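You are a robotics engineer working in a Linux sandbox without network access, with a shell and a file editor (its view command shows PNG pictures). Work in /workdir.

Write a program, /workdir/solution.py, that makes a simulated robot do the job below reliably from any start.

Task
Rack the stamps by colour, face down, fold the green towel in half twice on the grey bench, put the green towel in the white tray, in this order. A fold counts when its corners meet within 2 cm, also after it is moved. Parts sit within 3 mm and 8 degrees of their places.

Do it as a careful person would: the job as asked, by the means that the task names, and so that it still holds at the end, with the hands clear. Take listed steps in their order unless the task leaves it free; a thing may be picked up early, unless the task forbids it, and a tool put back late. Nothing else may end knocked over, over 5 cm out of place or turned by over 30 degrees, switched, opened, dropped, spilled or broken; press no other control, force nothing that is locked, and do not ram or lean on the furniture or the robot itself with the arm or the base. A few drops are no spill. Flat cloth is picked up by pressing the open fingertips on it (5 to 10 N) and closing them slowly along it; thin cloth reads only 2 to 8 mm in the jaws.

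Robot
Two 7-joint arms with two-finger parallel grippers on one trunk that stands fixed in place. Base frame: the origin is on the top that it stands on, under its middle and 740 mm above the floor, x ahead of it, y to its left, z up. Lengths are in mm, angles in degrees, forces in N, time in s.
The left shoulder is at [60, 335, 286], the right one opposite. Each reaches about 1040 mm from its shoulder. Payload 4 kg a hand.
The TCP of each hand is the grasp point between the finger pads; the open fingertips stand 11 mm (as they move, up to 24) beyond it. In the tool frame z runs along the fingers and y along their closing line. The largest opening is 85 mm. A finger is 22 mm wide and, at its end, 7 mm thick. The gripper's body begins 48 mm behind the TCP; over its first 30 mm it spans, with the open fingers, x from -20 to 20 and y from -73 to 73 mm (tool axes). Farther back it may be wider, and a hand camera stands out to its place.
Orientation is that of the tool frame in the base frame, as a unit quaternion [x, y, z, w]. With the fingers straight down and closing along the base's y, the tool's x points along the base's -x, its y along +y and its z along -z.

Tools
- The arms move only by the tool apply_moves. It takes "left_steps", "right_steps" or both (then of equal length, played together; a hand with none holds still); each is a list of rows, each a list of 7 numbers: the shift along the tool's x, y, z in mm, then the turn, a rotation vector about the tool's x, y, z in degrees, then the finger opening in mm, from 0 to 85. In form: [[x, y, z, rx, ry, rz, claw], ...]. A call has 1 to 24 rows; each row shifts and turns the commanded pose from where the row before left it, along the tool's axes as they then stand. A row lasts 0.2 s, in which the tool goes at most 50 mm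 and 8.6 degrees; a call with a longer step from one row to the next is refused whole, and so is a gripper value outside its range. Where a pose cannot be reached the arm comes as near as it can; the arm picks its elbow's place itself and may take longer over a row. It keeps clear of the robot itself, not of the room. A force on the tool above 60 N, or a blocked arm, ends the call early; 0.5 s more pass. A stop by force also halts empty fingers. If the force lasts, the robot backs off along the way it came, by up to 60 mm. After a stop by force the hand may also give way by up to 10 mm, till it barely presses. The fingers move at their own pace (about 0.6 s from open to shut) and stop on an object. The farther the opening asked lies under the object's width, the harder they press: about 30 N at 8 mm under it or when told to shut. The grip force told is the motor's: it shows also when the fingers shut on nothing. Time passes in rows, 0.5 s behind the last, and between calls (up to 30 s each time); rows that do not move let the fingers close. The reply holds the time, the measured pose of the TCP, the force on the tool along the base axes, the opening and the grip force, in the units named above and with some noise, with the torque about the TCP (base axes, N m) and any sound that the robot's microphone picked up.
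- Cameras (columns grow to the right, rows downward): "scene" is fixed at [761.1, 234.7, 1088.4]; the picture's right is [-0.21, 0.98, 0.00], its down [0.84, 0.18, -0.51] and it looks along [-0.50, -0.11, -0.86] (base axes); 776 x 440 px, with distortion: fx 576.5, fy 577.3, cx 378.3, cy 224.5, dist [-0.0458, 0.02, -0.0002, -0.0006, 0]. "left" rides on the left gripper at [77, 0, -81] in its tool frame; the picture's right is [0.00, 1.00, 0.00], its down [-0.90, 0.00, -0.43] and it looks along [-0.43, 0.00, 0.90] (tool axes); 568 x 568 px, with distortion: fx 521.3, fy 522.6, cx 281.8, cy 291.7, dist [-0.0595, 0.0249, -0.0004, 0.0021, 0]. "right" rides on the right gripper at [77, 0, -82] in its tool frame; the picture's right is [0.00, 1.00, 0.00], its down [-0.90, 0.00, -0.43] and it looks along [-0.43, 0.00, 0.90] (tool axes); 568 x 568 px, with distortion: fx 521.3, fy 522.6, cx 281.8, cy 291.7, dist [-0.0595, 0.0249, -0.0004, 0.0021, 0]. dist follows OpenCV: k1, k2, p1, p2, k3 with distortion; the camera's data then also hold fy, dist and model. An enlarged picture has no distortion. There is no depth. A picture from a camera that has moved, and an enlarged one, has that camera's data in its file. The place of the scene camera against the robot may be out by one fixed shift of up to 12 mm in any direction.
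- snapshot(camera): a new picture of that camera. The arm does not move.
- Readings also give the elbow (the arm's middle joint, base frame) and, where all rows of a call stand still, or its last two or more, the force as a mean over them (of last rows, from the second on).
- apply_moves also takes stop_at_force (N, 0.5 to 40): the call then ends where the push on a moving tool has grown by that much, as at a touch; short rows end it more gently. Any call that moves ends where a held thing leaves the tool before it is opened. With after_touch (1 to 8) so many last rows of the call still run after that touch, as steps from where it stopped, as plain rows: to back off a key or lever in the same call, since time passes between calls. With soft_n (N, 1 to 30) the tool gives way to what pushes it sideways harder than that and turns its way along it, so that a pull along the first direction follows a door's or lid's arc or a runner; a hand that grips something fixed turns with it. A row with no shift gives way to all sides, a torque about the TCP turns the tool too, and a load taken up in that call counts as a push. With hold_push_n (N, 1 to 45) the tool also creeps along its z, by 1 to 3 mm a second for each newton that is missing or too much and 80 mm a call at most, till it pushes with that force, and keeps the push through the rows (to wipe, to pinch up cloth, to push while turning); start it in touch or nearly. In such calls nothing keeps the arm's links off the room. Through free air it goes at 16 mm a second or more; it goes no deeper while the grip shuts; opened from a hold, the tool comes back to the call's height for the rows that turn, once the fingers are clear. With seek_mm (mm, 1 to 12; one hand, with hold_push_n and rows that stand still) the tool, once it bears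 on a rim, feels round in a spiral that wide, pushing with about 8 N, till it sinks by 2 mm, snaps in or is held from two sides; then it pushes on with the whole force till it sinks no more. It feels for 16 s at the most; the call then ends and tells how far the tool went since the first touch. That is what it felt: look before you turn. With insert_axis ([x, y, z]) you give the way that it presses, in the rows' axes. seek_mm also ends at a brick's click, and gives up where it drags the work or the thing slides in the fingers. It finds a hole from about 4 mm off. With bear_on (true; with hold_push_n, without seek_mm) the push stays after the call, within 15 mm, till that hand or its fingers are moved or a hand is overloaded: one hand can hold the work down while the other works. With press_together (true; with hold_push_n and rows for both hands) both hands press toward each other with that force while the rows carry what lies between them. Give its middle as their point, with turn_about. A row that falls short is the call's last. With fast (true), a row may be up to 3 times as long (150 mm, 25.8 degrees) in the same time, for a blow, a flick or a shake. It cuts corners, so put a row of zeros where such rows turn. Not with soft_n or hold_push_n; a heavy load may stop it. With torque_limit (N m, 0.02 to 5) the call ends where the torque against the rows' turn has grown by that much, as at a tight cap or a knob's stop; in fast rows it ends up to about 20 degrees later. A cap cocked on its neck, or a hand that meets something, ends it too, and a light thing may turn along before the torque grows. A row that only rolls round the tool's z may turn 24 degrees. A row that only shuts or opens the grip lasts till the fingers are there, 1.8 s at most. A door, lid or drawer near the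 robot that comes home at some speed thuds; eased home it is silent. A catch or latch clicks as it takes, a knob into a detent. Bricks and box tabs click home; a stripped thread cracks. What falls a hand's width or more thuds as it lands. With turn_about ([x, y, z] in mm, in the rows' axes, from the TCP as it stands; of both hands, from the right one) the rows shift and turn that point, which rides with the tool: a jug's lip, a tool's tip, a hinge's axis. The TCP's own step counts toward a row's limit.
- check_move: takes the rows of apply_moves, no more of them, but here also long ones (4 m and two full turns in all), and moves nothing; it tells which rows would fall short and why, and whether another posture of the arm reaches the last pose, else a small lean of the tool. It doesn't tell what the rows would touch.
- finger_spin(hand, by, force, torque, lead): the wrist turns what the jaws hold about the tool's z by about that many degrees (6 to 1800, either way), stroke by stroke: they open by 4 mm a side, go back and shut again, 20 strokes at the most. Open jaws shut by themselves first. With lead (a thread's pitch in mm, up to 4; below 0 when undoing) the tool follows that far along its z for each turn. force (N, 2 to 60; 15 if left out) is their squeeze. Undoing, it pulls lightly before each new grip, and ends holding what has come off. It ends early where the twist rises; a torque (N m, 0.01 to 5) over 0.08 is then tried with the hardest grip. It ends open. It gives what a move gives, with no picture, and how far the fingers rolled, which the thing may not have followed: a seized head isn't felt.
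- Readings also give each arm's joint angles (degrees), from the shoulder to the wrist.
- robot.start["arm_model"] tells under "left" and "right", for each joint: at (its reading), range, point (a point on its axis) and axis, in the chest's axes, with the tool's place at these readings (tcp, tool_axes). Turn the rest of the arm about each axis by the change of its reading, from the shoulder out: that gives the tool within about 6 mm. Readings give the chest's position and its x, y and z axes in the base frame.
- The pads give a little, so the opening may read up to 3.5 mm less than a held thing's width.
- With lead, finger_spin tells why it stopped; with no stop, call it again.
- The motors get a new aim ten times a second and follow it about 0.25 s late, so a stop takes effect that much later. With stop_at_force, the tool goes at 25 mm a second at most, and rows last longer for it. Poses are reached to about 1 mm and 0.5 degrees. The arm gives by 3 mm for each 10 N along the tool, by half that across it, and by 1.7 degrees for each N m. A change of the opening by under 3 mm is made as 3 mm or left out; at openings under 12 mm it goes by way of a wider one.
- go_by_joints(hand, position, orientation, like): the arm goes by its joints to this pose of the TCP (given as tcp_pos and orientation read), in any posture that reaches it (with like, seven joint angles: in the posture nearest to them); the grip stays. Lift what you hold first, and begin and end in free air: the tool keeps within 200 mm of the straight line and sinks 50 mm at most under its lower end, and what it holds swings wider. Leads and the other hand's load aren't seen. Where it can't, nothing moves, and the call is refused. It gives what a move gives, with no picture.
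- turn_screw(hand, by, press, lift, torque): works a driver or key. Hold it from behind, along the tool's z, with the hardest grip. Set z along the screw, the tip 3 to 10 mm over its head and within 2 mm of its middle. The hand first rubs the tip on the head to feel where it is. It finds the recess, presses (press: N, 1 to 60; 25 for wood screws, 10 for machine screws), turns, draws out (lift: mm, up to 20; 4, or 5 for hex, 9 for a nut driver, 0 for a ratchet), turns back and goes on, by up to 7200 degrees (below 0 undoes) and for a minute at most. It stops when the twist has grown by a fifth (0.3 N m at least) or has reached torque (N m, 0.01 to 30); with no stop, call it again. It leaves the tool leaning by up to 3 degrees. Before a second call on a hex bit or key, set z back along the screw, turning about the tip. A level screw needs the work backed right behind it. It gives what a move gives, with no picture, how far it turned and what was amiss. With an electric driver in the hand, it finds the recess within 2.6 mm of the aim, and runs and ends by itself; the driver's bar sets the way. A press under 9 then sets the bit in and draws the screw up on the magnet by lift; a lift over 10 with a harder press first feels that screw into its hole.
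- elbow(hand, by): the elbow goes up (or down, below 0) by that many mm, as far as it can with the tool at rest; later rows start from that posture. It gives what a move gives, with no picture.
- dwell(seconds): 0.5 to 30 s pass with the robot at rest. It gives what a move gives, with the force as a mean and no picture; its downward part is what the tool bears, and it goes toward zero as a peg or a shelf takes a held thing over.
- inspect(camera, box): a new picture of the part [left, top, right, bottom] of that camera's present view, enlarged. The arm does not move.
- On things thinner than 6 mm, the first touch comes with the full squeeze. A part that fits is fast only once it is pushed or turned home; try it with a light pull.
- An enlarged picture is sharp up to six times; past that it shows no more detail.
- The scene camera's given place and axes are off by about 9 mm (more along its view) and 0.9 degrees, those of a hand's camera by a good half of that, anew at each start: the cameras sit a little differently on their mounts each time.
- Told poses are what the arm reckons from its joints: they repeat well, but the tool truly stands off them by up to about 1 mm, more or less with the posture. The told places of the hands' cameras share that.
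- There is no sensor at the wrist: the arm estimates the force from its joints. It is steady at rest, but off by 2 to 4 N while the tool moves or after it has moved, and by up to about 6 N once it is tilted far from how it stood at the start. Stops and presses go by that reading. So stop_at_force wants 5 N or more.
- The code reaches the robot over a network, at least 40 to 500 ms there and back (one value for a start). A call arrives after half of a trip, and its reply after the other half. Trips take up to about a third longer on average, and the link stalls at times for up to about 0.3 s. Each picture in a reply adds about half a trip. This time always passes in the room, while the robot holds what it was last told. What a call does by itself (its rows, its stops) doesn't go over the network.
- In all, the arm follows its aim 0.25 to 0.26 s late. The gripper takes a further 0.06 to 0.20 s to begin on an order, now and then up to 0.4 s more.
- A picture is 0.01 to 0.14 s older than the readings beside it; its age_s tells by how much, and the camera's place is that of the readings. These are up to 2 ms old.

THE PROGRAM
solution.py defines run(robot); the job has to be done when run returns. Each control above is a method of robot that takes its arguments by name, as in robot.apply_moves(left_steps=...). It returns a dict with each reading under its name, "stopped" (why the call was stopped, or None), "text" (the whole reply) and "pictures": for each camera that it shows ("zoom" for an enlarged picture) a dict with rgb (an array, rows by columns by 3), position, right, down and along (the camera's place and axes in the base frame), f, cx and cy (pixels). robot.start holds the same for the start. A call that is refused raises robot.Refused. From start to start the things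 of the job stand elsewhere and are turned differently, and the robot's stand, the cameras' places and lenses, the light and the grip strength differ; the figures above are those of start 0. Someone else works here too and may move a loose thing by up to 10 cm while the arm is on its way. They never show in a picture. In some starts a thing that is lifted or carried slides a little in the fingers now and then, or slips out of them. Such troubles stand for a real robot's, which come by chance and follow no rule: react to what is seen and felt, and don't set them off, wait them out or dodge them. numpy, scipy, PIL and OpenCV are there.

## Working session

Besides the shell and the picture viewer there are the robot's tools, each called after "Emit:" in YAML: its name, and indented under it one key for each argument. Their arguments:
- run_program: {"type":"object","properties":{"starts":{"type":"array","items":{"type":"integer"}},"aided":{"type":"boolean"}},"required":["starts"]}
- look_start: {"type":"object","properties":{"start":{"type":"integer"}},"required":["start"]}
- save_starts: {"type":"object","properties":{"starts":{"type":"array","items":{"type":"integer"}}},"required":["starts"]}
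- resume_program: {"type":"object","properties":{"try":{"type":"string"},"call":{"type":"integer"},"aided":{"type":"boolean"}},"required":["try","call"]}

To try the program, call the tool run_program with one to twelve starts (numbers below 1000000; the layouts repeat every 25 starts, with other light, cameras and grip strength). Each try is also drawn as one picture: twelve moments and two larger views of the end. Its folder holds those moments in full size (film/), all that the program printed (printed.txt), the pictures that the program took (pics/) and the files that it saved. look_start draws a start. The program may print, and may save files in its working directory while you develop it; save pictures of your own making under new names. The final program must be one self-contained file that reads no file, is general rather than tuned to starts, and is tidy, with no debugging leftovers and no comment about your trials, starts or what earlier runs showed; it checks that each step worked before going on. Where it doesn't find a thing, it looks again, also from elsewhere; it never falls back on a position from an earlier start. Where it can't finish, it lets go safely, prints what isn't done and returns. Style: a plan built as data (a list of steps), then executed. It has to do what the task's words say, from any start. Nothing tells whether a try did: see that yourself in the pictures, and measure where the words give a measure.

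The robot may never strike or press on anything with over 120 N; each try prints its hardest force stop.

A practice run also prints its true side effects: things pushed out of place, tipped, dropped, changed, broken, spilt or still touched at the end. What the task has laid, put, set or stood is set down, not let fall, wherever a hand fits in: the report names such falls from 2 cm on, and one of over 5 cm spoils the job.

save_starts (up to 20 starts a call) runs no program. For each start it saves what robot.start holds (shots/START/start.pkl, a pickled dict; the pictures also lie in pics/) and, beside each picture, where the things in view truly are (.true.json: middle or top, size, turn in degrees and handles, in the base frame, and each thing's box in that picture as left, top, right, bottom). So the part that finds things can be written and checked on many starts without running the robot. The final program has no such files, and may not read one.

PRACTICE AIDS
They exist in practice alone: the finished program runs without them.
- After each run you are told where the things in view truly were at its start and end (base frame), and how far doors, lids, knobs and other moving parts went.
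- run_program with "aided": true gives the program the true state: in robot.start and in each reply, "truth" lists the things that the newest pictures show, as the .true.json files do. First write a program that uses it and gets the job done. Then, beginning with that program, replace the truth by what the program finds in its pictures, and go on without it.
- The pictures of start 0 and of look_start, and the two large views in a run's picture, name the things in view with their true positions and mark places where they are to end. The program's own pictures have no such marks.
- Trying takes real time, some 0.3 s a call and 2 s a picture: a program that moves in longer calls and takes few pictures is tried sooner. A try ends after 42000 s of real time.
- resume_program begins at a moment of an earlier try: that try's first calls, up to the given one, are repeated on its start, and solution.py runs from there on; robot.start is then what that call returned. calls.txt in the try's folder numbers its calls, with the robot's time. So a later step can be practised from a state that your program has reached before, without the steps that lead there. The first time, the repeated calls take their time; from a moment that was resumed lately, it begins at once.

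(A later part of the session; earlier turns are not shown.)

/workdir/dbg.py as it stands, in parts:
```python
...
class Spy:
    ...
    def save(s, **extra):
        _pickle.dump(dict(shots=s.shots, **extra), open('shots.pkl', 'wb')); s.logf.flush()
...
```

```bash
cd /workdir; cat src/40_towelvision.py; cat src/05_motion.py
```

```text
# ---------------------------------------------------------------- finding the towel, the tray and the bench's edge

CLOTH_LEVEL = 2.0
GREEN = 0.065

# A point where the towel's outline sticks out, the angle that the cloth fills there, and the way into it.
Tip = namedtuple("Tip", "place angle inward")


def greenness(view, grey):
    """For each pixel, how far green outweighs both red and blue, against the bench's grey."""
    logs = np.log((cv2.GaussianBlur(view.rgb, (0, 0), 1.0) / grey * np.mean(grey)) + 4).astype(np.float32)
    return logs[..., 1] - np.maximum(logs[..., 0], logs[..., 2])


class Shape:
    """The outline of the towel on the bench, as one or more pictures from above show it."""

    def __init__(self, views, grey, level=CLOTH_LEVEL):
        self.grid = Grid((-150, BENCH_LOW[1]), BENCH_HIGH + (130, 0), level, 1.0)
        seen, bare = np.zeros((2, *self.grid.shape), bool)
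        self.shade = np.zeros(self.grid.shape)
        for view in views:
            sees = view.sees(self.grid.points)
            self.shade[~seen] = np.log(view.sample(self.grid.points).sum(2) + 10)[~seen]
            seen |= sees
            bare |= sees & (view.sample(self.grid.points, greenness(view, grey)) < GREEN)
        green = ndimage.binary_closing(seen & ~bare, iterations=2)
        labels, _ = ndimage.label(ndimage.binary_opening(green))
        sizes = np.bincount(labels.ravel(), minlength=2)[1:]
        self.mask = ndimage.binary_fill_holes(labels == 1 + sizes.argmax())
        self.points = self.grid.points[self.mask] * (1, 1, 0)
        self.area = len(self.points) * self.grid.cell ** 2
        rim = self.mask & ~ndimage.binary_erosion(self.mask)
        hidden = ndimage.binary_dilation(~seen, iterations=3)
        self.outline = self.grid.points[rim & ~hidden] * (1, 1, 0)
        self.cut = self.grid.points[rim & hidden] * (1, 1, 0)

    def around(self, place, radius):
        """The angle that the cloth fills round a place, and the way into the middle of that cloth."""
        offsets = self.points - at_height(place, 0)
        near = offsets[length(offsets) < radius]
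        return 360 * len(near) * self.grid.cell ** 2 / (np.pi * radius ** 2), unit(near.sum(0))

    def tips(self, radius=30):
        size = 2 * int(radius / self.grid.cell) + 1
        disc = cv2.getStructuringElement(cv2.MORPH_ELLIPSE, (size, size)).astype(np.float32)
        free = (1 - cv2.filter2D(self.mask.astype(np.float32), -1, disc / disc.sum())) * self.mask
        places = [at_height(self.grid.points[at], 0) for at in peaks(free, 0.6, size * 0.7)]
        return [Tip(place, *self.around(place, radius)) for place in places
                if length(self.cut - place).min(initial=99) > 15]

    def flaws(self, place):
        """How unlike a flat, square corner the cloth round a tip is."""
        angles, ways = zip(*(self.around(place, radius) for radius in (25, 45, 70)))
        inner = ndimage.binary_erosion(self.mask & (length(self.grid.points - place) < 60), iterations=6)
        rumples = ndimage.gaussian_gradient_magnitude(self.shade, 1.5)[inner]
        return (np.abs(np.subtract(angles, 95)).mean() + 50 * length(ways[0] - ways[-1])
                + 500 * np.percentile(np.r_[rumples, 0.2], 95))

    def hem_strength(self, place, courses):
        """How plainly a hem runs across other cloth, from a corner along one of the courses."""
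        inner = ndimage.binary_erosion(self.mask, iterations=7)
        best = 0.0
        for course in courses:
            along, aside = np.meshgrid(np.arange(10, 260.0), np.arange(-9, 10.0), indexing="ij")
            points = place + along[..., None] * towards(course) + aside[..., None] * towards(course + 90)
            at = np.moveaxis(self.grid.index(points), -1, 0)
            line = ndimage.gaussian_filter(ndimage.map_coordinates(self.shade, at, order=1), (8, 1), order=(0, 2))
            crossing = ndimage.map_coordinates(inner, at, order=0).all(1)
            best = max(best, line[crossing, 3:-3][:90].max(1).sum())
        return best

    def crookedness(self, right, left):
        """How far the outline strays from a straight hem between two points, which has the cloth behind it."""
        ahead = np.cross(unit(left - right), UP)
        points = np.linspace(right, left, 30)[2:-2, None] + np.arange(-29.5, 30)[:, None] * ahead
        cloth = ndimage.map_coordinates(self.mask, np.moveaxis(self.grid.index(points), -1, 0), order=0)
        return np.abs(cloth.sum(1) - 30).max()

    def corner(self, outward, near=None):
        """Where the cloth (or the part of it near a place) sticks out farthest in a direction."""
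        points = self.points if near is None else self.points[length(self.points - at_height(near, 0)) < 80]
        if not len(points):
            raise Trouble("a corner of the towel is not where it should be")
        out = points @ unit(outward)
        return points[out > out.max() - 2].mean(0) + 2 * unit(outward)

    def on_hem(self, corner, ahead):
        """A corner, moved ahead as far as the hem beside it reaches: the corner itself may droop or be rolled."""
        offsets = self.points - corner
        return corner + ahead * (offsets[np.abs(offsets @ np.cross(UP, ahead)) < 40] @ ahead).max()

    def front_corner(self, side, near):
        return self.on_hem(self.corner(AHEAD + side * LEFT, near), AHEAD)

    def is_folded(self, crease, size):
        """Whether the layers meet: then they fill a rectangle of a size, along and across the crease."""
        aside = np.cross(UP, crease)
        corners = np.array([[self.corner(end * crease + side * aside) for side in (1, -1)] for end in (1, -1)])
        width, depths = length(corners[1, 0] - corners[1, 1]), length(corners[0] - corners[1])
        log("fold is", width - size[0], depths - size[1], round(100 * self.area / size.prod()))
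        return abs(width - size[0]) < 16 and np.abs(depths - size[1]).max() < 12 and self.area > 0.93 * size.prod()


def find_front_edge(view):
    """How far ahead the bench ends: the strongest step in colour that runs straight across the picture."""
    grid = Grid(view.origin - (110, 60, 0), view.origin + (130, 60, 0), 0, 0.5)
    step = ndimage.gaussian_filter(np.log(view.sample(grid.points) + 10), (1.5, 3, 0), order=(1, 0, 0))
    strength = np.median(length(step) * view.sees(grid.points), axis=1)
    return grid.points[strength.argmax(), 0, 0]


def find_tray(view):
    """The middle of the tray on the bench's left part and the heading of its long sides, from its bright rim."""
    grid = Grid((-30, 220), BENCH_HIGH + 60, TRAY_HEIGHT, 2.0)
    rim = cv2.morphologyEx(np.log(view.sample(grid.points).min(2) + 10), cv2.MORPH_TOPHAT, np.ones((7, 7)))
    rim = cv2.GaussianBlur(cv2.dilate(np.minimum(rim, 0.2) * view.sees(grid.points), np.ones((3, 3))), (0, 0), 1.0)
    stops = np.array([[1, 1], [1, 0], [1, -1], [0, -1], [-1, -1], [-1, 0], [-1, 1], [0, 1]]) * (TRAY_SIZE / 2 - 2)
    reach, best, found = int(length(stops[0]) / grid.cell) + 2, 0.035, None
    for turn in range(-90, 90, 2):
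        ends = np.round(reach + stops @ [towards(turn)[1::-1], towards(turn + 90)[1::-1]] / grid.cell).astype(int)
        pieces = [cv2.line(np.zeros((2 * reach + 1,) * 2, np.float32), *ends[[k - 1, k]].tolist(), 1) for k in range(8)]
        fits = [cv2.filter2D(rim, -1, piece / piece.sum(), borderType=cv2.BORDER_CONSTANT) for piece in pieces]
        score = 1 / np.mean(1 / np.maximum(fits, 0.01), 0)
        if score.max() > best:
            best, found = score.max(), (at_height(grid.place(np.unravel_index(score.argmax(), grid.shape)), 0), turn)
    return found
# ---------------------------------------------------------------- arms

def attitude(yaw, pitch=0.0, roll=0.0):
    """Fingers down, leaning by pitch so that the wrist lies towards yaw; the camera is opposite."""
    return Rotation.from_euler("ZYX", [yaw, pitch, roll], degrees=True) * FINGERS_DOWN


def angles_of(rotation):
    """A hand's yaw, and its leans about the base's x and y."""
    return (rotation * FINGERS_DOWN.inv()).as_euler("zxy", degrees=True)


def tips_at(place, yaw, lean=(0.0, 0.0), opening=0.0):
    """The pose with the middle of the fingertips at a place; the wrist leans towards x and y by lean."""
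    rotation = Rotation.from_euler("YX", [lean[0], -lean[1]], degrees=True) * attitude(yaw)
    return Pose(np.asarray(place, float) - rotation.apply(UP * tip_reach(opening)), rotation)


def looking_at(point, distance, yaw, pitch=CAMERA_LEAN, roll=0.0):
    """The pose from which the hand's camera has the point in the middle of its picture."""
    rotation = attitude(yaw, pitch, roll)
    sight = np.array([-np.sin(np.radians(CAMERA_LEAN)), 0, np.cos(np.radians(CAMERA_LEAN))])
    return Pose(np.asarray(point, float) - rotation.apply(CAMERA_AT + distance * sight), rotation)


def raised(pose, height):
    return Pose(pose.position + height * UP, pose.rotation)


def turned(rotation, degrees):
    return Rotation.from_rotvec(degrees * UP, degrees=True) * rotation


def wrist_of(pose):
    return pose.position - pose.rotation.apply(WRIST * UP)


def posture(hand, pose):
    """The joint angles that reach a pose with the elbow up."""
    wrist = wrist_of(pose) - SHOULDER[hand]
    bend = np.arccos(np.clip((wrist @ wrist - UPPER_ARM ** 2 - FOREARM ** 2) / (2 * UPPER_ARM * FOREARM), -1, 1))
    lean = (np.arctan2(length(wrist[:2]), wrist[2])
            - np.arctan2(FOREARM * np.sin(bend), UPPER_ARM + FOREARM * np.cos(bend)))
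    forearm = Rotation.from_euler("ZY", [np.radians(heading(wrist)), lean + bend])
    rest = (forearm.inv() * pose.rotation * Rotation.from_rotvec(np.pi * UP)).as_euler("ZYZ", degrees=True)
    if abs(rest[0]) > 100:
        rest = [wrapped(rest[0] + 180), -rest[1], wrapped(rest[2] + 180)]
    side = SIDE[hand]
    return np.array([-side * heading(wrist), np.degrees(lean), 0.0, np.degrees(bend),
                     side * rest[0], rest[1], side * rest[2]])


def ease(hand, pose):
    """How many degrees a pose leaves before a joint's end or an awkward posture."""
    q = posture(hand, pose)
    return min(q[1], q[3] - 20, 143 - q[3], 100 - abs(q[4]), q[5] - 8, 115 - q[5], 165 - abs(q[6]))


def turn_between(hand, start, goal, last_joint=None):
    """The change of yaw and leans between two poses, the way round that the last joint allows."""
    turn = wrapped(angles_of(goal.rotation) - angles_of(start.rotation))
    before, after = posture(hand, start), posture(hand, goal)
    if last_joint is not None:
        before[6] = last_joint + wrapped(before[6] - last_joint)
    expected = -SIDE[hand] * (after - before)[[0, 6]].sum()
    turn[0] += 360 * round((expected - turn[0]) / 360)
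    return turn


def between(start, goal, turn, part):
    return Pose(start.position + part * (goal.position - start.position),
                Rotation.from_euler("zxy", angles_of(start.rotation) + part * turn, degrees=True) * FINGERS_DOWN)


def roomy(hand, pose):
    """The pose, moved away from the shoulder where the upper arm would stand upright and the elbow swing."""
    q = posture(hand, pose)
    return Pose(pose.position + 6 * max(0, 12 - q[1]) * towards(-SIDE[hand] * q[0]), pose.rotation)


def tip_reach(opening):
    """How far the fingertips stand beyond the TCP: they advance as they shut."""
    return float(np.interp(opening, [0, 20, 40, 60, 85], [24.0, 23.6, 22.0, 18.5, 11.0]))


def hand_spheres(opening):
    """Spheres (x, y, z, radius in the tool frame) that fill the fingers, and the rest of the hand."""
    tip, half = tip_reach(opening), opening / 2
    fingers = [(x, side * (half + r), tip - back, r) for side in (-1, 1) for x in (-7, 0, 7)
               for back, r in ((3.5, 3.5), (12, 4.5), (22, 5.5), (32, 7))]
    rest = [(0, side * y, z, r) for side in (-1, 1)
            for y, z, r in ((half + 14, tip - 50, 16), (half / 2 + 34, -60, 22))]
    rest += [(0, 0, -80, 36), (0, 0, -120, 42), (84, 0, -94, 24), (-50, 0, -100, 24), (0, 0, -WRIST, 66)]
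    rest += [(60, y, -165, 26) for y in (-30, 0, 30)] + [(0, 0, z, 46) for z in (-170, -215, -260)]
    return np.array(fingers, float), np.array(rest, float)


def fixed_posts(hand):
    """The pole and the other arm's base, as upright cylinders (x, y, radius, height)."""
    x, y = SHOULDER[hand][:2]
    return [(0, 0, 62, 170), (0, 0, 25, 1500), (x, -y, 48, 230), (x, -y, 64, 760)]


def clearance(pose, opening, posts):
    """The least gap between the hand and the wall or upright cylinders."""
    posts, gaps = np.array(posts, float), []
    for spheres, spare in zip(hand_spheres(opening), (0, 4)):
        points = pose.position + pose.rotation.apply(spheres[:, :3])
        beside = length(points[:, None, :2] - posts[:, :2]) - posts[:, 2]
        above = points[:, None, 2] - posts[:, 3]
        apart = np.where((beside > 0) & (above > 0), np.hypot(beside, above), np.maximum(beside, above))
        apart = np.minimum(apart.min(1), points[:, 1] - BENCH_LOW[1])
        gaps.append((apart - spheres[:, 3]).min() - spare)
    return min(gaps)


def hand_gap(pose, other):
    """The least gap between the bodies of two hands."""
    spheres = hand_spheres(WIDE / 2)[1]
    first, second = (each.position + each.rotation.apply(spheres[:, :3]) for each in (pose, other))
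    return (length(first[:, None] - second) - spheres[:, 3, None] - spheres[:, 3]).min()


class Arms:
    """Moves the hands through poses given in the base frame, and takes the pictures."""

    def __init__(self, robot):
        self.robot = robot
        self.reading = robot.start
        self.grip = {hand: WIDE for hand in HANDS}
        self.mount = {camera: np.zeros(6) for camera in (*HANDS, "scene")}
        self.grey = {}
        self.posts = []

    def pose(self, hand):
        return Pose(np.array(self.reading[hand + "_tcp_pos"], float),
                    Rotation.from_quat(self.reading[hand + "_orientation"]))

    def tips(self, hand):
        pose = self.pose(hand)
        return pose.position + pose.rotation.apply(UP * tip_reach(self.opening(hand)))

    def opening(self, hand):
        return self.reading[hand + "_grip_width"]

    def force(self, hand):
        return np.array(self.reading[hand + "_wrist_force"], float)

    def shifted(self, hand, shift):
        pose = self.pose(hand)
        return Pose(pose.position + shift, pose.rotation)

    def pause(self):
        """Lets the arms come to rest, and reads them again."""
        self.reading = self.robot.dwell(seconds=0.5)

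    def look(self, camera):
        self.pause()
        fingers = (self.pose(camera), self.opening(camera)) if camera in HANDS else None
        return View(self.robot.snapshot(camera=camera)["pictures"][camera], self.mount[camera], fingers)

    def look_closely(self, point, reach):
        """The scene camera's enlarged picture of the bench round a point."""
        scene = self.look("scene")
        self.grey["scene"] = bench_grey(scene)
        rim = np.clip(scene.pixels(circle_points(point, [reach])[:, 0]), 0, scene.rgb.shape[1::-1]).astype(int)
        return View(self.robot.inspect(camera="scene", box=np.r_[rim.min(0), rim.max(0)].tolist())["pictures"]["zoom"])

    def follow(self, paths, grips=None, **options):
        """Plays one pose (and opening) a row for each hand given; tells why it stopped, if it did.

        Beside the wall the calls are short, and the right elbow is brought back whenever it drifts out."""
        rows = {}
        for hand, path in paths.items():
            openings = np.broadcast_to((grips or {}).get(hand, self.grip[hand]), len(path))
            rows[hand] = [np.r_[a.rotation.inv().apply(b.position - a.position),
                                (a.rotation.inv() * b.rotation).as_rotvec(degrees=True), opening].tolist()
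                          for a, b, opening in zip([self.pose(hand), *path], path, openings)]
            self.grip[hand] = float(openings[-1])
        by_wall = not options and any(wrist_of(pose)[1] < BENCH_LOW[1] + 345 for pose in paths.get("right", ()))
        batch = 6 if by_wall else 24
        for first in range(0, len(next(iter(rows.values()))), batch):
            if "right" in rows and self.reading["right_elbow"][1] < BENCH_LOW[1] + 110:
                self.reading = self.robot.elbow(hand="right", by=150)
                log("elbow off wall", self.reading["right_elbow"])
            steps = {hand + "_steps": rows[hand][first:first + batch] for hand in rows}
            self.reading = self.robot.apply_moves(**steps, **options)
            if self.reading["stopped"]:
                break
        return self.reading["stopped"]

    def turn_to(self, hand, goal):
        return turn_between(hand, self.pose(hand), goal, self.reading[hand + "_joint angles"][6])

    def push(self, goals, step=40.0, grips=None, **options):
        """Goes straight from goal to goal (a pose or a list of them for each hand), at most step mm a row.

        grips gives one opening for a hand, or one for each goal. Tells why it stopped, if it did."""
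        ways = {hand: [goal] if isinstance(goal, Pose) else list(goal) for hand, goal in goals.items()}
        paths, counts = {hand: [] for hand in ways}, []
        for ends in zip(*ways.values()):
            legs = [(path[-1], end, turn_between(hand, path[-1], end)) if path
                    else (self.pose(hand), end, self.turn_to(hand, end))
                    for (hand, path), end in zip(paths.items(), ends)]
            counts.append(1 + int(max(max(length(b.position - a.position) / step, length(turn) / 6.5)
                                      for a, b, turn in legs)))
            for path, leg in zip(paths.values(), legs):
                path += [between(*leg, part) for part in np.linspace(0, 1, counts[-1] + 1)[1:]]
        openings = {hand: np.repeat(np.broadcast_to(grip, len(counts)), counts) for hand, grip in (grips or {}).items()}
        watch(self, paths)  #dev
        return self.follow(paths, openings, **options)

    def move(self, goals, step=40.0, grips=None):
        """Goes straight to the goals through free air."""
        stopped = self.push(goals, step, grips)
        if stopped:
            raise Trouble(stopped)
        for hand, goal in goals.items():
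            goal = goal if isinstance(goal, Pose) else goal[-1]
            if self.miss(hand, goal) > 15:
                log(self.pose(hand).position, self.reading[hand + "_joint angles"], self.reading["text"].split("chest axes")[1][60:])
                raise Trouble(f"the {hand} hand did not get to {goal.position.round()}")

    def raise_elbow(self, hand):
        """Brings an elbow that has drifted sideways back to the top."""
        if abs(self.reading[hand + "_joint angles"][2]) > 35:
            self.reading = self.robot.elbow(hand=hand, by=150)
            log("elbow", hand, self.reading[hand + "_joint angles"][:3])

    def travel(self, hand, goal, opening=WIDE, step=45.0):
        """Goes to a pose over the things on the bench; next to the wall or a post, the hand turns out in the open."""
        self.raise_elbow(hand)
        start, turn = self.pose(hand), self.turn_to(hand, goal)
        way = [roomy(hand, between(start, goal, turn, part)) for part in (0.25, 0.5, 0.75)] + [goal]
        gaps = [clearance(between(start, goal, turn, part), opening, fixed_posts(hand))
                for part in np.linspace(0, 1, 20)]
        if min(gaps) < min(25, gaps[0] - 1, gaps[-1] - 1):
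            middle = np.clip((start.position + goal.position) / 2, (280, -180, 0), (450, 330, 0))
            middle[2] = max(start.position[2], goal.position[2]) + 10
            way = [roomy(hand, Pose(middle, pose.rotation)) for pose in (start, *way)] + [goal]
        stopped = self.push({hand: way}, step, {hand: opening})
        if stopped:
            raise Trouble(stopped)
        if self.miss(hand, goal) > 15:
            log("travel fell short", hand, goal.position, self.reading[hand + "_joint angles"])
            self.push({hand: self.shifted(hand, 80 * UP)})
            self.swing(hand, raised(goal, 80))
            self.move({hand: goal})

    def look_down(self, hand, point, distance):
        """A picture of a point from above, from the easy pose that takes the least turning."""
        def merit(pose):
            room = min(ease(hand, pose), clearance(pose, WIDE, fixed_posts(hand)) / 2, 15)
            return room - abs(self.turn_to(hand, pose)[0]) / 50 + length(angles_of(pose.rotation)[1:]) / 5

        poses = [looking_at(point, distance, yaw, pitch) for yaw in range(0, 360, 15) for pitch in (CAMERA_LEAN, 12)]
        self.travel(hand, max(poses, key=merit))
        return self.look(hand)

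    def miss(self, hand, goal):
        """How far a hand stands from a pose, in mm or degrees."""
        pose = self.pose(hand)
        return max(length(pose.position - goal.position), np.degrees((pose.rotation.inv() * goal.rotation).magnitude()))

    def settle(self, hand, goal):
        """Goes to a pose close by and corrects what the motors leave over."""
        for _ in range(4):
            self.pause()
            if self.miss(hand, goal) < 0.5:
                break
            self.move({hand: goal}, 10)

    def set_grip(self, grips, rows=1):
        """Changes the openings evenly over so many rows, with the hands at rest."""
        ramps = {hand: np.linspace(min(self.opening(hand), WIDE), grips[hand], rows + 1)[1:].clip(0, WIDE)
                 for hand in grips}
        self.follow({hand: [self.pose(hand)] * rows for hand in grips}, ramps)

    def swing(self, hand, goal):
        """Goes to a pose high in free air by the joints, ending with the elbow up."""
        self.reading = self.robot.go_by_joints(
            hand=hand, position=goal.position.tolist(), orientation=goal.rotation.as_quat().tolist(),
            like=posture(hand, goal).tolist())
        if self.reading["stopped"]:
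            raise Trouble(self.reading["stopped"])

    def rest(self, hand):
        """Takes an empty hand up and out of the other's way, and sets its elbow right if it has wandered."""
        goal = tips_at(RESTING_PLACE[hand], 135 * SIDE[hand])
        if self.miss(hand, goal) > 15:
            height = self.tips(hand)[2]
            if height < 95:
                self.move({hand: self.shifted(hand, (110 - height) * UP)}, 25, {hand: max(self.grip[hand], 30)})
            self.travel(hand, goal)
        if np.abs(posture(hand, goal) - self.reading[hand + "_joint angles"]).max() > 60:
            log("re-swing", hand, self.reading[hand + "_joint angles"])
            self.swing(hand, goal)
```

```bash
cd /workdir; for s in 200 201 202 203 204 205 206 207 208 209 210 211; do echo "== $s"; cut -c1-130 runs/062_start$s/printed.txt | head -20; done; ls runs/062_start204 runs/062_start204/film; ls runs/062_start204/pics | wc -l
```

```text
== 200
find the towel's flat side: the towel does not lie flat
== 201
rack the stamps by colour, face down: the pink stamp does not go into its hole
== 202
take the opposite corner: the right hand has no hold of the towel
lay half of the towel down: a corner of the towel is rolled up
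find the towel's flat side: the towel does not lie flat
find the towel's flat side: the towel does not lie flat
take the opposite corner: the towel does not trail out
lay half of the towel down: a corner of the towel is rolled up
lay half of the towel down: the towel's side was not smooth when it was taken
find the towel's flat side: the towel does not lie flat
find the towel's flat side: the towel does not lie flat
take the towel by a short side: the towel's short side does not come free
take the towel by a short side: stopped in row 5 (right hand): the held thing left the tool; the commanded pose is now the measure
== 203
== 204
take the towel by a short side: stopped in row 6 (left hand): the held thing left the tool; the commanded pose is now the measured
take the towel by a corner: the towel is not to be seen
take the towel by a corner: the towel is not to be seen
take the towel by a corner: the towel is not to be seen
take the towel by a corner: the towel is not to be seen
take the towel by a corner: the towel is not to be seen
take the towel by a corner: the towel is not to be seen
take the towel by a corner: the towel is not to be seen
take the towel by a corner: the towel is not to be seen
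take the towel by a corner: the towel is not to be seen
take the towel by a corner: the towel is not to be seen
not done: take the towel by a corner
not done: take the opposite corner
not done: take the towel by a short side
not done: spread the towel
not done: find the towel's flat side
not done: take the towel's flat side
not done: lay half of the towel down
not done: fold the towel in half
not done: check the first fold
== 205
find the towel's flat side: the towel does not lie flat
take the towel by a short side: the towel's short side does not lie free
lay half of the towel down: the towel does not lie down straight
== 206
== 207
lay half of the towel down: a corner of the towel is rolled up
take the towel's flat side: the left hand has no hold of the towel
find the towel's flat side: the towel does not lie flat
find the towel's flat side: the towel does not lie flat
take the opposite corner: stopped in row 7 (right hand): the held thing left the tool; the commanded pose is now the measured one
lay half of the towel down: the towel's side was not smooth when it was taken
lay half of the towel down: a corner of the towel is rolled up
find the towel's flat side: the towel does not lie flat
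find the towel's flat side: the towel does not lie flat
find the towel's flat side: the towel does not lie flat
take the towel by a short side: no free corner of the towel is to be seen
take the towel by a short side: no free corner of the towel is to be seen
find the towel's flat side: the towel does not lie flat
take the towel's flat side: the left hand has no hold of the towel
find the towel's flat side: the towel does not lie flat
lay half of the towel down: the towel's side was not smooth when it was taken
lay half of the towel down: the towel's side was not smooth when it was taken
lay half of the towel down: the towel does not lie down straight
find the towel's flat side: the towel does not come smooth
find the towel's flat side: the towel does not lie flat
== 208
take the towel by a short side: the towel's short side does not lie free
lay half of the towel down: the towel's side was not smooth when it was taken
== 209
find the towel's flat side: the towel does not lie flat
take the towel by a short side: no free corner of the towel is to be seen
take the opposite corner: the towel does not trail out
take the opposite corner: stopped in row 17 (right hand): the held thing left the tool; the commanded pose is now the measured one
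take the opposite corner: the towel's tip is no longer where it was
lay half of the towel down: the towel's side was not smooth when it was taken
check the towel in the tray: the towel's corners no longer meet
check the towel in the tray: the towel's corners no longer meet
check the towel in the tray: the towel's corners no longer meet
not done: check the towel in the tray
== 210
== 211
runs/062_start204:
calls.txt
film
film.png
pics
printed.txt
solution.py

runs/062_start204/film:
00_0s.png
01_43s.png
02_93s.png
03_134s.png
04_186s.png
05_260s.png
06_361s.png
07_496s.png
08_636s.png
09_677s.png
10_785s.png
11_893s.png
226
```

```bash
cd /workdir; cat pics2.py; cat mk.sh; cat resume.py; cat exp.py; cat dbg.py; cat final.py
```

```text
# pics2.py cols size RUN:n,n,n RUN:n,n ...: tile of chosen pictures
exec(open('/workdir/load.py').read())
a=sys.argv; s=int(a[2]); ims=[]
for spec in a[3:]:
    r,ns=spec.split(':'); d,vs=shots(r if '_' in r else r.replace('/','_start'))
    for n in ns.split(','):
        lo,hi=(n.split('-')*2)[:2]
        for v in vs:
            if int(lo)<=v.n<=int(hi) and v.rgb.shape[:2]!=(440,776):
                im=Image.fromarray(v.rgb.astype('uint8')); im.thumbnail((s,s)) if max(im.size)>s else None; ImageDraw.Draw(im).text((4,4),f'{r[-3:]} {v.n}',fill=(255,0,0)); ims.append(im)
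tile(ims,int(a[1]))
#!/bin/bash
# development build: sources + spy + experiment
cd /workdir; (for f in src/[0-9]*.py dbg.py ${1:-exp.py}; do cat $f; echo; echo; done) > solution.py; python3 -m py_compile solution.py
# resume.py RUN STEP [k]: builds solution.py to go on from the k-th (default first) beginning of STEP in RUN
import sys,pickle,subprocess
d=pickle.load(open(f'/workdir/runs/{sys.argv[1]}/shots.pkl','rb')); m=[x for x in d['marks'] if x[1]==int(sys.argv[2])][int(sys.argv[3]) if len(sys.argv)>3 else 0]
open('/workdir/_state.py','w').write(f'RESUME = {m!r}\n'); import os; subprocess.run(['/workdir/mk.sh','_state.py '+os.environ.get('X','')+' exp.py']); print('call',m[0])
def run(robot):
    import traceback
    robot = Spy(robot); arms = Arms(robot); plan = make_plan(arms); at = 0
    if "RESUME" in globals():
        robot.n, at, state = RESUME; arms.reading = robot.dwell(seconds=0.5)
        for k, d in _pickle.loads(state).items(): vars(owners(plan)[k]).update(d)
    try:
        if "prepare" in globals(): prepare(robot, arms, plan)
        if "ONCE" in globals(): plan = [s._replace(tries=1) if k > 4 else s for k, s in enumerate(plan)]
        for step in execute(plan, (Trouble, robot.Refused, ValueError, IndexError), at)[:1]: log("NOT DONE", step.aim)
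    except KeyboardInterrupt: log("CUT")
    except Exception: log("CRASH", traceback.format_exc()[-700:])
    finally: robot.save(mount=arms.mount, grey=arms.grey, marks=MARKS)
# ---- development only
import pickle as _pickle, time as _time
np.set_printoptions(precision=2, suppress=True, linewidth=220)
class Spy:
    cur = None
    def __init__(s, robot):
        s._r = robot; s.start = robot.start; s.Refused = robot.Refused; s.n = 0; s.shots = []; s.last = robot.start; s.truth = robot.start.get('truth'); Spy.cur = s; s.tag = ''; s.t0 = _time.time()
        s.logf = open('log.txt', 'w')
    def __getattr__(s, name):
        f = getattr(s._r, name)
        def call(**kw):
            r = f(**kw); s.n += 1
            if 'left_tcp_pos' in r: s.last = r
            if 'right_elbow' in r and r['right_elbow'][1] < -345 and name != 'dwell': log('  [wall]', r['right_elbow'], r['right_tcp_pos'])
            if r.get('stopped'): log('  [stop]', r['stopped'][:110])
            for k in r:
                if 'sound' in k or 'hear' in k: log('  [sound]', k, r[k])
            for c, p in (r.get('pictures') or {}).items():
                s.truth = r.get('truth')
                s.shots.append(dict(n=s.n, cam=kw.get('camera', c), kind=c, tag=s.tag, pic=p, truth=r.get('truth'), last={k: v for k, v in s.last.items() if k not in ('pictures', 'text', 'truth')}))
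            return r
        return call
    def save(s, **extra):
        _pickle.dump(dict(shots=s.shots, **extra), open('shots.pkl', 'wb')); s.logf.flush()
def log(*a):
    s = Spy.cur
    if s is None: print(*a); return
    print(f"[{s.n} {s.last.get('t')}s {_time.time()-s.t0:.0f}]", *[str(x).replace('array', '').replace('np.float64', '').replace('\n', '') for x in a], file=s.logf, flush=True)
def thing(name):
    return next((t for t in (Spy.cur.truth or []) if t['name'].startswith(name)), None)
def watch(arms, paths):
    for h, path in paths.items():
        e = [ease(h, p) for p in path]; k = int(np.argmin(e)); q = arms.reading[h + "_joint angles"]
        if e[k] < 2: log("  [ease]", h, k, len(e), path[k].position.round(), posture(h, path[k]).round())
        if abs(q[2]) > 75 or q[1] < 0: log("  [joints]", h, q)
def towel():
    t = thing("green towel"); return t and "T" + str(np.array(t["own_corners"]).astype(int).tolist()).replace(" ", "")
def peek(arms, half=230, at=None):
    r = arms.robot; v = View(r.start0["pictures"]["scene"]) if "start0" in vars(r) else None
    if v is None: r.start0 = r.snapshot(camera="scene"); v = View(r.start0["pictures"]["scene"])
    P = np.array(at if at is not None else arms.tips("left") * (1, 1, 0.5) - (0, 50, 0), float); u = v.pixels(P); k = v.focal[0] * half / length(P - v.origin); H, W = v.rgb.shape[:2]
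    r.inspect(camera="scene", box=[int(max(0, u[0] - k)), int(max(0, u[1] - k)), int(min(W, u[0] + k)), int(min(H, u[1] + k))]); return towel()
MARKS = []
def owners(plan):
    o = {type(s.action.__self__).__name__: s.action.__self__ for s in plan if hasattr(s.action, "__self__")}; o["Arms"] = o["StampWork"].arms; return o
def mark(at, plan):
    log("STEP", at, plan[at].aim); Spy.cur.tag = at
    MARKS.append((Spy.cur.n, at, _pickle.dumps({k: {a: b for a, b in vars(o).items() if a not in ("arms", "robot", "reading", "hold")} for k, o in owners(plan).items()})))
    if at > globals().get("LAST", 99) or sum(m[1] == 5 for m in MARKS) > globals().get("CYCLES", 99): raise KeyboardInterrupt
def side_pose(target, hand="left", dist=480):
    best = None; sight = np.array([-np.sin(np.radians(CAMERA_LEAN)), 0, np.cos(np.radians(CAMERA_LEAN))])
    for az in (30, 45, 60, 75, 90):
        for el in (15, 30):
            for roll in (0, 90, 180, 270):
                r = attitude(az * SIDE[hand], 90 - el + CAMERA_LEAN) * Rotation.from_rotvec(sight * roll, degrees=True)
                p = Pose(np.array(target, float) - r.apply(CAMERA_AT + dist * sight), r); e = min(ease(hand, p), 10) - el / 10
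                if best is None or e > best[0]: best = (e, p, az, el, roll)
    return best
# builds the final solution.py: sources without the development lines
import glob,ast,re
out=[]
for f in sorted(glob.glob('/workdir/src/[0-9]*.py')):
    out.append('\n'.join(l for l in open(f).read().rstrip('\n').split('\n') if not l.strip().startswith('log(') and not l.rstrip().endswith('#dev')))
s='\n\n\n'.join(out)+'\n'; tree=ast.parse(s); open('/workdir/solution.py','w').write(s)
L=s.split('\n'); print(len(L),'lines')
for i,l in enumerate(L):
    if len(l)>120: print('long',i+1,len(l),l.strip()[:70])
words=re.findall(r'\w+',s)
import builtins,collections
c=collections.Counter(words); stored=set(dir(builtins)); loaded=set()
for n in ast.walk(tree):
    if isinstance(n,(ast.FunctionDef,ast.ClassDef)): stored.add(n.name)
    if isinstance(n,ast.arg): stored.add(n.arg)
    if isinstance(n,ast.alias): stored.add(n.asname or n.name)
    if isinstance(n,ast.Name): (loaded if isinstance(n.ctx,ast.Load) else stored).add(n.id)
print('undefined',loaded-stored); print('unused',[w for w in stored-set(dir(builtins)) if c[w]==1])
```

```bash
cd /workdir; cat load.py; ls runs/062_start204/pics | tail -120 | grep png | tr '\n' ' '; grep -n -i "left the tool\|stop" runs/062_start204/calls.txt | cut -c1-200 | head; head -3 runs/062_start204/calls.txt | cut -c1-300
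```

```text
import glob,pickle,sys,time,json
for f in sorted(glob.glob('/workdir/src/[0-9]*.py')): exec(compile(open(f).read(),f,'exec'))
np.set_printoptions(precision=2,suppress=True,linewidth=200)
exec(open('/workdir/dbg.py').read())
from PIL import Image, ImageDraw
def shots(run):
    d=pickle.load(open(run if run.endswith('.pkl') else f'/workdir/runs/{run}/shots.pkl','rb')); out=[]
    for s in d['shots']:
        c=s['cam']; L=s['last']; f=(Pose(np.array(L[c+'_tcp_pos'],float),Rotation.from_quat(L[c+'_orientation'])),L[c+'_grip_width']) if c in HANDS else None
        v=View(s['pic'],d['mount'][c],f); v.cam=c; v.n=s['n']; v.tag=s['tag']; v.last=L; v.truth={t['name']:t for t in s['truth'] or []}; out.append(v)
    return d,out
def draw_shape(sh,views,low,high,marks=(),marks2=(),cell=1.0):
    g=Grid(low,high,3,cell); im=np.zeros(g.shape+(3,))
    for v in views[::-1]: m=v.sees(g.points); im[m]=v.sample(g.points)[m]
    im=Image.fromarray(im.clip(0,255).astype('uint8')); d=ImageDraw.Draw(im)
    for P,c in ((sh.outline,(255,255,0)),(sh.cut,(255,0,255))):
        for p in g.index(P): d.point((p[1],p[0]),fill=c)
    for M,c in ((marks,(255,0,0)),(marks2,(0,0,255))):
        for p in M: i=g.index(p); d.ellipse([i[1]-3,i[0]-3,i[1]+3,i[0]+3],outline=c,width=2)
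    return im
def tile(ims,cols,out='/workdir/view/a.png'):
    w=max(i.width for i in ims); h=max(i.height for i in ims); M=Image.new('RGB',(cols*w,h*((len(ims)+cols-1)//cols)))
    for k,i in enumerate(ims): M.paste(i,((k%cols)*w,(k//cols)*h))
    M.save(out)
import re
def events(run):
    step=None; out=[]
    for l in open(f'/workdir/runs/{run}/log.txt'):
        m=re.search(r'STEP (\d+)',l)
        if m: step=int(m.group(1))
        m=re.match(r'\[(\d+) [^]]*\] (slid|ends|fold|in tray|hem) .*?T(\[\[.*\]\])',l)
        if m: out.append(dict(n=int(m.group(1)),step=step,kind=m.group(2),T=np.array(json.loads(m.group(3)),float),c=dict(zip(HANDS,[np.array(re.findall(r'-?[\d.]+',x),float) for x in re.findall(r'\(\[([^\]]*)\]\)',l)[:2]]))))
    return out
345_left.png 370_right.png 373_right.png 377_right.png 380_right.png 383_right.png 387_scene.png 391_right.png 394_right.png 397_right.png 400_right.png 403_right.png 408_scene.png 412_right.png 415_right.png 418_right.png 421_right.png 424_right.png 429_scene.png 433_right.png 436_right.png 439_right.png 442_right.png 445_right.png 450_scene.png 454_right.png 457_right.png 460_right.png 463_right.png 466_right.png 470_scene.png 474_right.png 477_right.png 480_right.png 483_right.png 486_right.png 490_scene.png 494_right.png 497_right.png 500_right.png 503_right.png 506_right.png 510_scene.png 515_right.png 518_right.png 521_right.png 524_right.png 527_right.png 531_scene.png 535_right.png 538_right.png 541_right.png 544_right.png 547_right.png 551_scene.png 555_right.png 558_right.png 561_right.png 564_right.png 567_right.png 1 3.6 s go_by_joints
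2 7.5 s go_by_joints
3 9.8 s apply_moves
```

View /workdir/runs/062_start204/film.png

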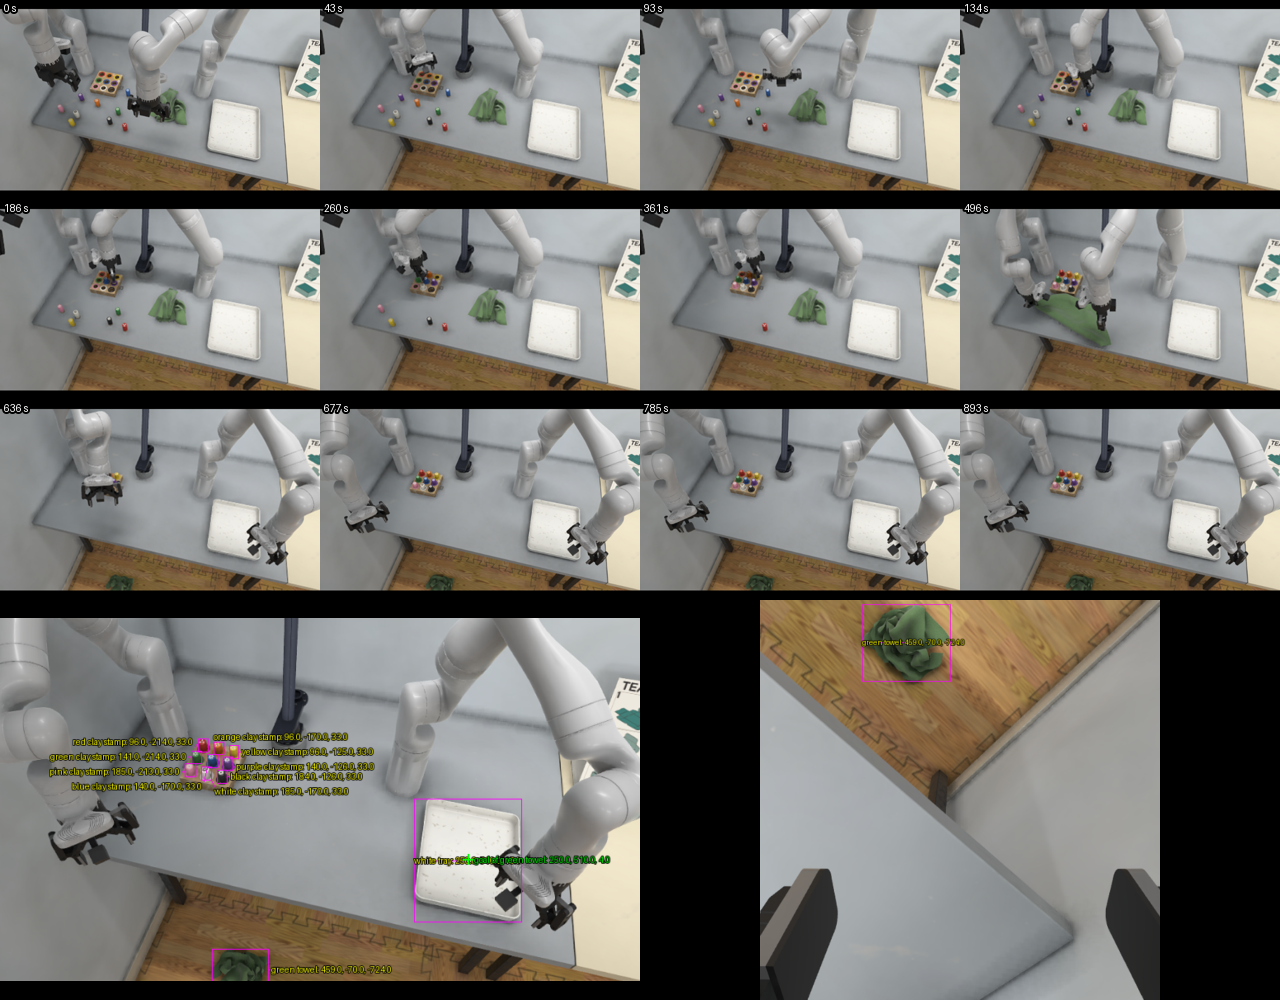

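```bash
cd /workdir; sed -n 325,372p runs/062_start204/calls.txt | tr '\n' ';'; echo; ls runs/062_start204/pics | grep png | awk -F_ '$1>300 && $1<372' | tr '\n' ' '; for s in 200 201 202 203 204 205 206 207 208 209 210 211; do tail -1 runs/062_start$s/calls.txt; done; ls -la --time-style=full-iso runs/062_start2*/film.png | awk '{print $7,$9}'
```

```text
325 540.6 s apply_moves;326 542.1 s apply_moves;327 543.3 s dwell;328 543.5 s snapshot;329 546.6 s apply_moves;330 547.8 s dwell;331 548.0 s snapshot;332 551.4 s apply_moves;333 552.6 s dwell;334 552.8 s snapshot;335 557.4 s apply_moves;336 558.6 s dwell;337 558.8 s snapshot;338 562.2 s apply_moves;339 563.4 s dwell;340 563.6 s snapshot;341 567.6 s apply_moves;342 570.3 s apply_moves;343 571.5 s dwell;344 571.7 s snapshot;345 575.0 s apply_moves;346 576.9 s apply_moves;347 578.1 s dwell;348 578.3 s snapshot;349 580.6 s apply_moves;350 581.8 s dwell;351 582.0 s snapshot;352 585.9 s apply_moves;353 587.1 s dwell;354 587.3 s snapshot;355 591.4 s apply_moves;356 592.6 s dwell;357 592.8 s snapshot;358 595.5 s apply_moves;359 596.7 s dwell;360 596.9 s snapshot;361 601.0 s apply_moves;362 603.1 s apply_moves;363 604.3 s dwell;364 604.5 s snapshot;365 607.7 s apply_moves;366 609.6 s apply_moves;367 610.8 s dwell;368 611.0 s snapshot;369 613.5 s apply_moves;370 614.7 s dwell;371 614.9 s snapshot;372 619.2 s apply_moves;
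301_right.png 304_right.png 309_right.png 315_scene.png 320_right.png 324_right.png 340_left.png 345_left.png 370_right.png 613 1163.5 s apply_moves
600 981.4 s apply_moves
1228 2392.2 s apply_moves
521 900.8 s apply_moves
523 893.0 s apply_moves
784 1527.5 s apply_moves
544 964.7 s apply_moves
1932 3598.6 s apply_moves
609 1135.5 s apply_moves
838 1533.4 s apply_moves
465 921.0 s apply_moves
486 837.0 s apply_moves
00:00:00.000000000 runs/062_start200/film.png
00:00:00.000000000 runs/062_start201/film.png
00:00:00.000000000 runs/062_start202/film.png
00:00:00.000000000 runs/062_start203/film.png
00:00:00.000000000 runs/062_start204/film.png
00:00:00.000000000 runs/062_start205/film.png
00:00:00.000000000 runs/062_start206/film.png
00:00:00.000000000 runs/062_start207/film.png
00:00:00.000000000 runs/062_start208/film.png
00:00:00.000000000 runs/062_start209/film.png
00:00:00.000000000 runs/062_start210/film.png
00:00:00.000000000 runs/062_start211/film.png
```

```bash
cd /workdir; sed -n 255,325p runs/062_start204/calls.txt | sed 's/ s / /; s/apply_moves/A/; s/snapshot/S/; s/dwell/d/' | tr '\n' ';'; echo; python3 - <<'E'
from PIL import Image
fs=['320_right','324_right','340_left','345_left']
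M=Image.new('RGB',(400*4,400))
for k,f in enumerate(fs): M.paste(Image.open(f'/workdir/runs/062_start204/pics/{f}.png').resize((400,400)),(400*k,0))
M.save('/workdir/view/a.png')
E
```

```text
255 405.2 S;256 407.0 A;257 408.2 d;258 408.4 S;259 412.4 A;260 416.4 go_by_joints;261 417.9 A;262 419.1 d;263 419.3 S;264 420.9 A;265 422.1 d;266 422.3 S;267 424.3 A;268 425.2 A;269 426.4 d;270 426.6 S;271 431.5 A;272 433.4 A;273 435.3 A;274 436.7 A;275 437.9 d;276 438.1 S;277 440.0 elbow;278 442.1 A;279 444.9 A;280 446.1 d;281 446.3 S;282 449.4 elbow;283 454.9 A;284 456.1 d;285 456.3 S;286 458.9 A;287 460.1 d;288 466.1 A;289 467.4 A;290 469.1 A;291 471.8 A;292 473.9 A;293 475.8 A;294 477.7 A;295 479.7 A;296 481.6 A;297 482.5 A;298 488.1 A;299 489.3 d;300 489.5 S;301 496.1 A;302 497.8 A;303 499.0 d;304 499.2 S;305 502.0 A;306 503.2 d;307 508.1 A;308 509.4 A;309 511.4 A;310 514.1 A;311 515.6 A;312 517.5 A;313 519.4 A;314 522.1 A;315 524.0 A;316 526.5 A;317 528.4 A;318 529.5 A;319 530.7 A;320 531.8 A;321 533.5 A;322 535.6 A;323 536.8 A;324 538.7 A;325 540.6 A;
```

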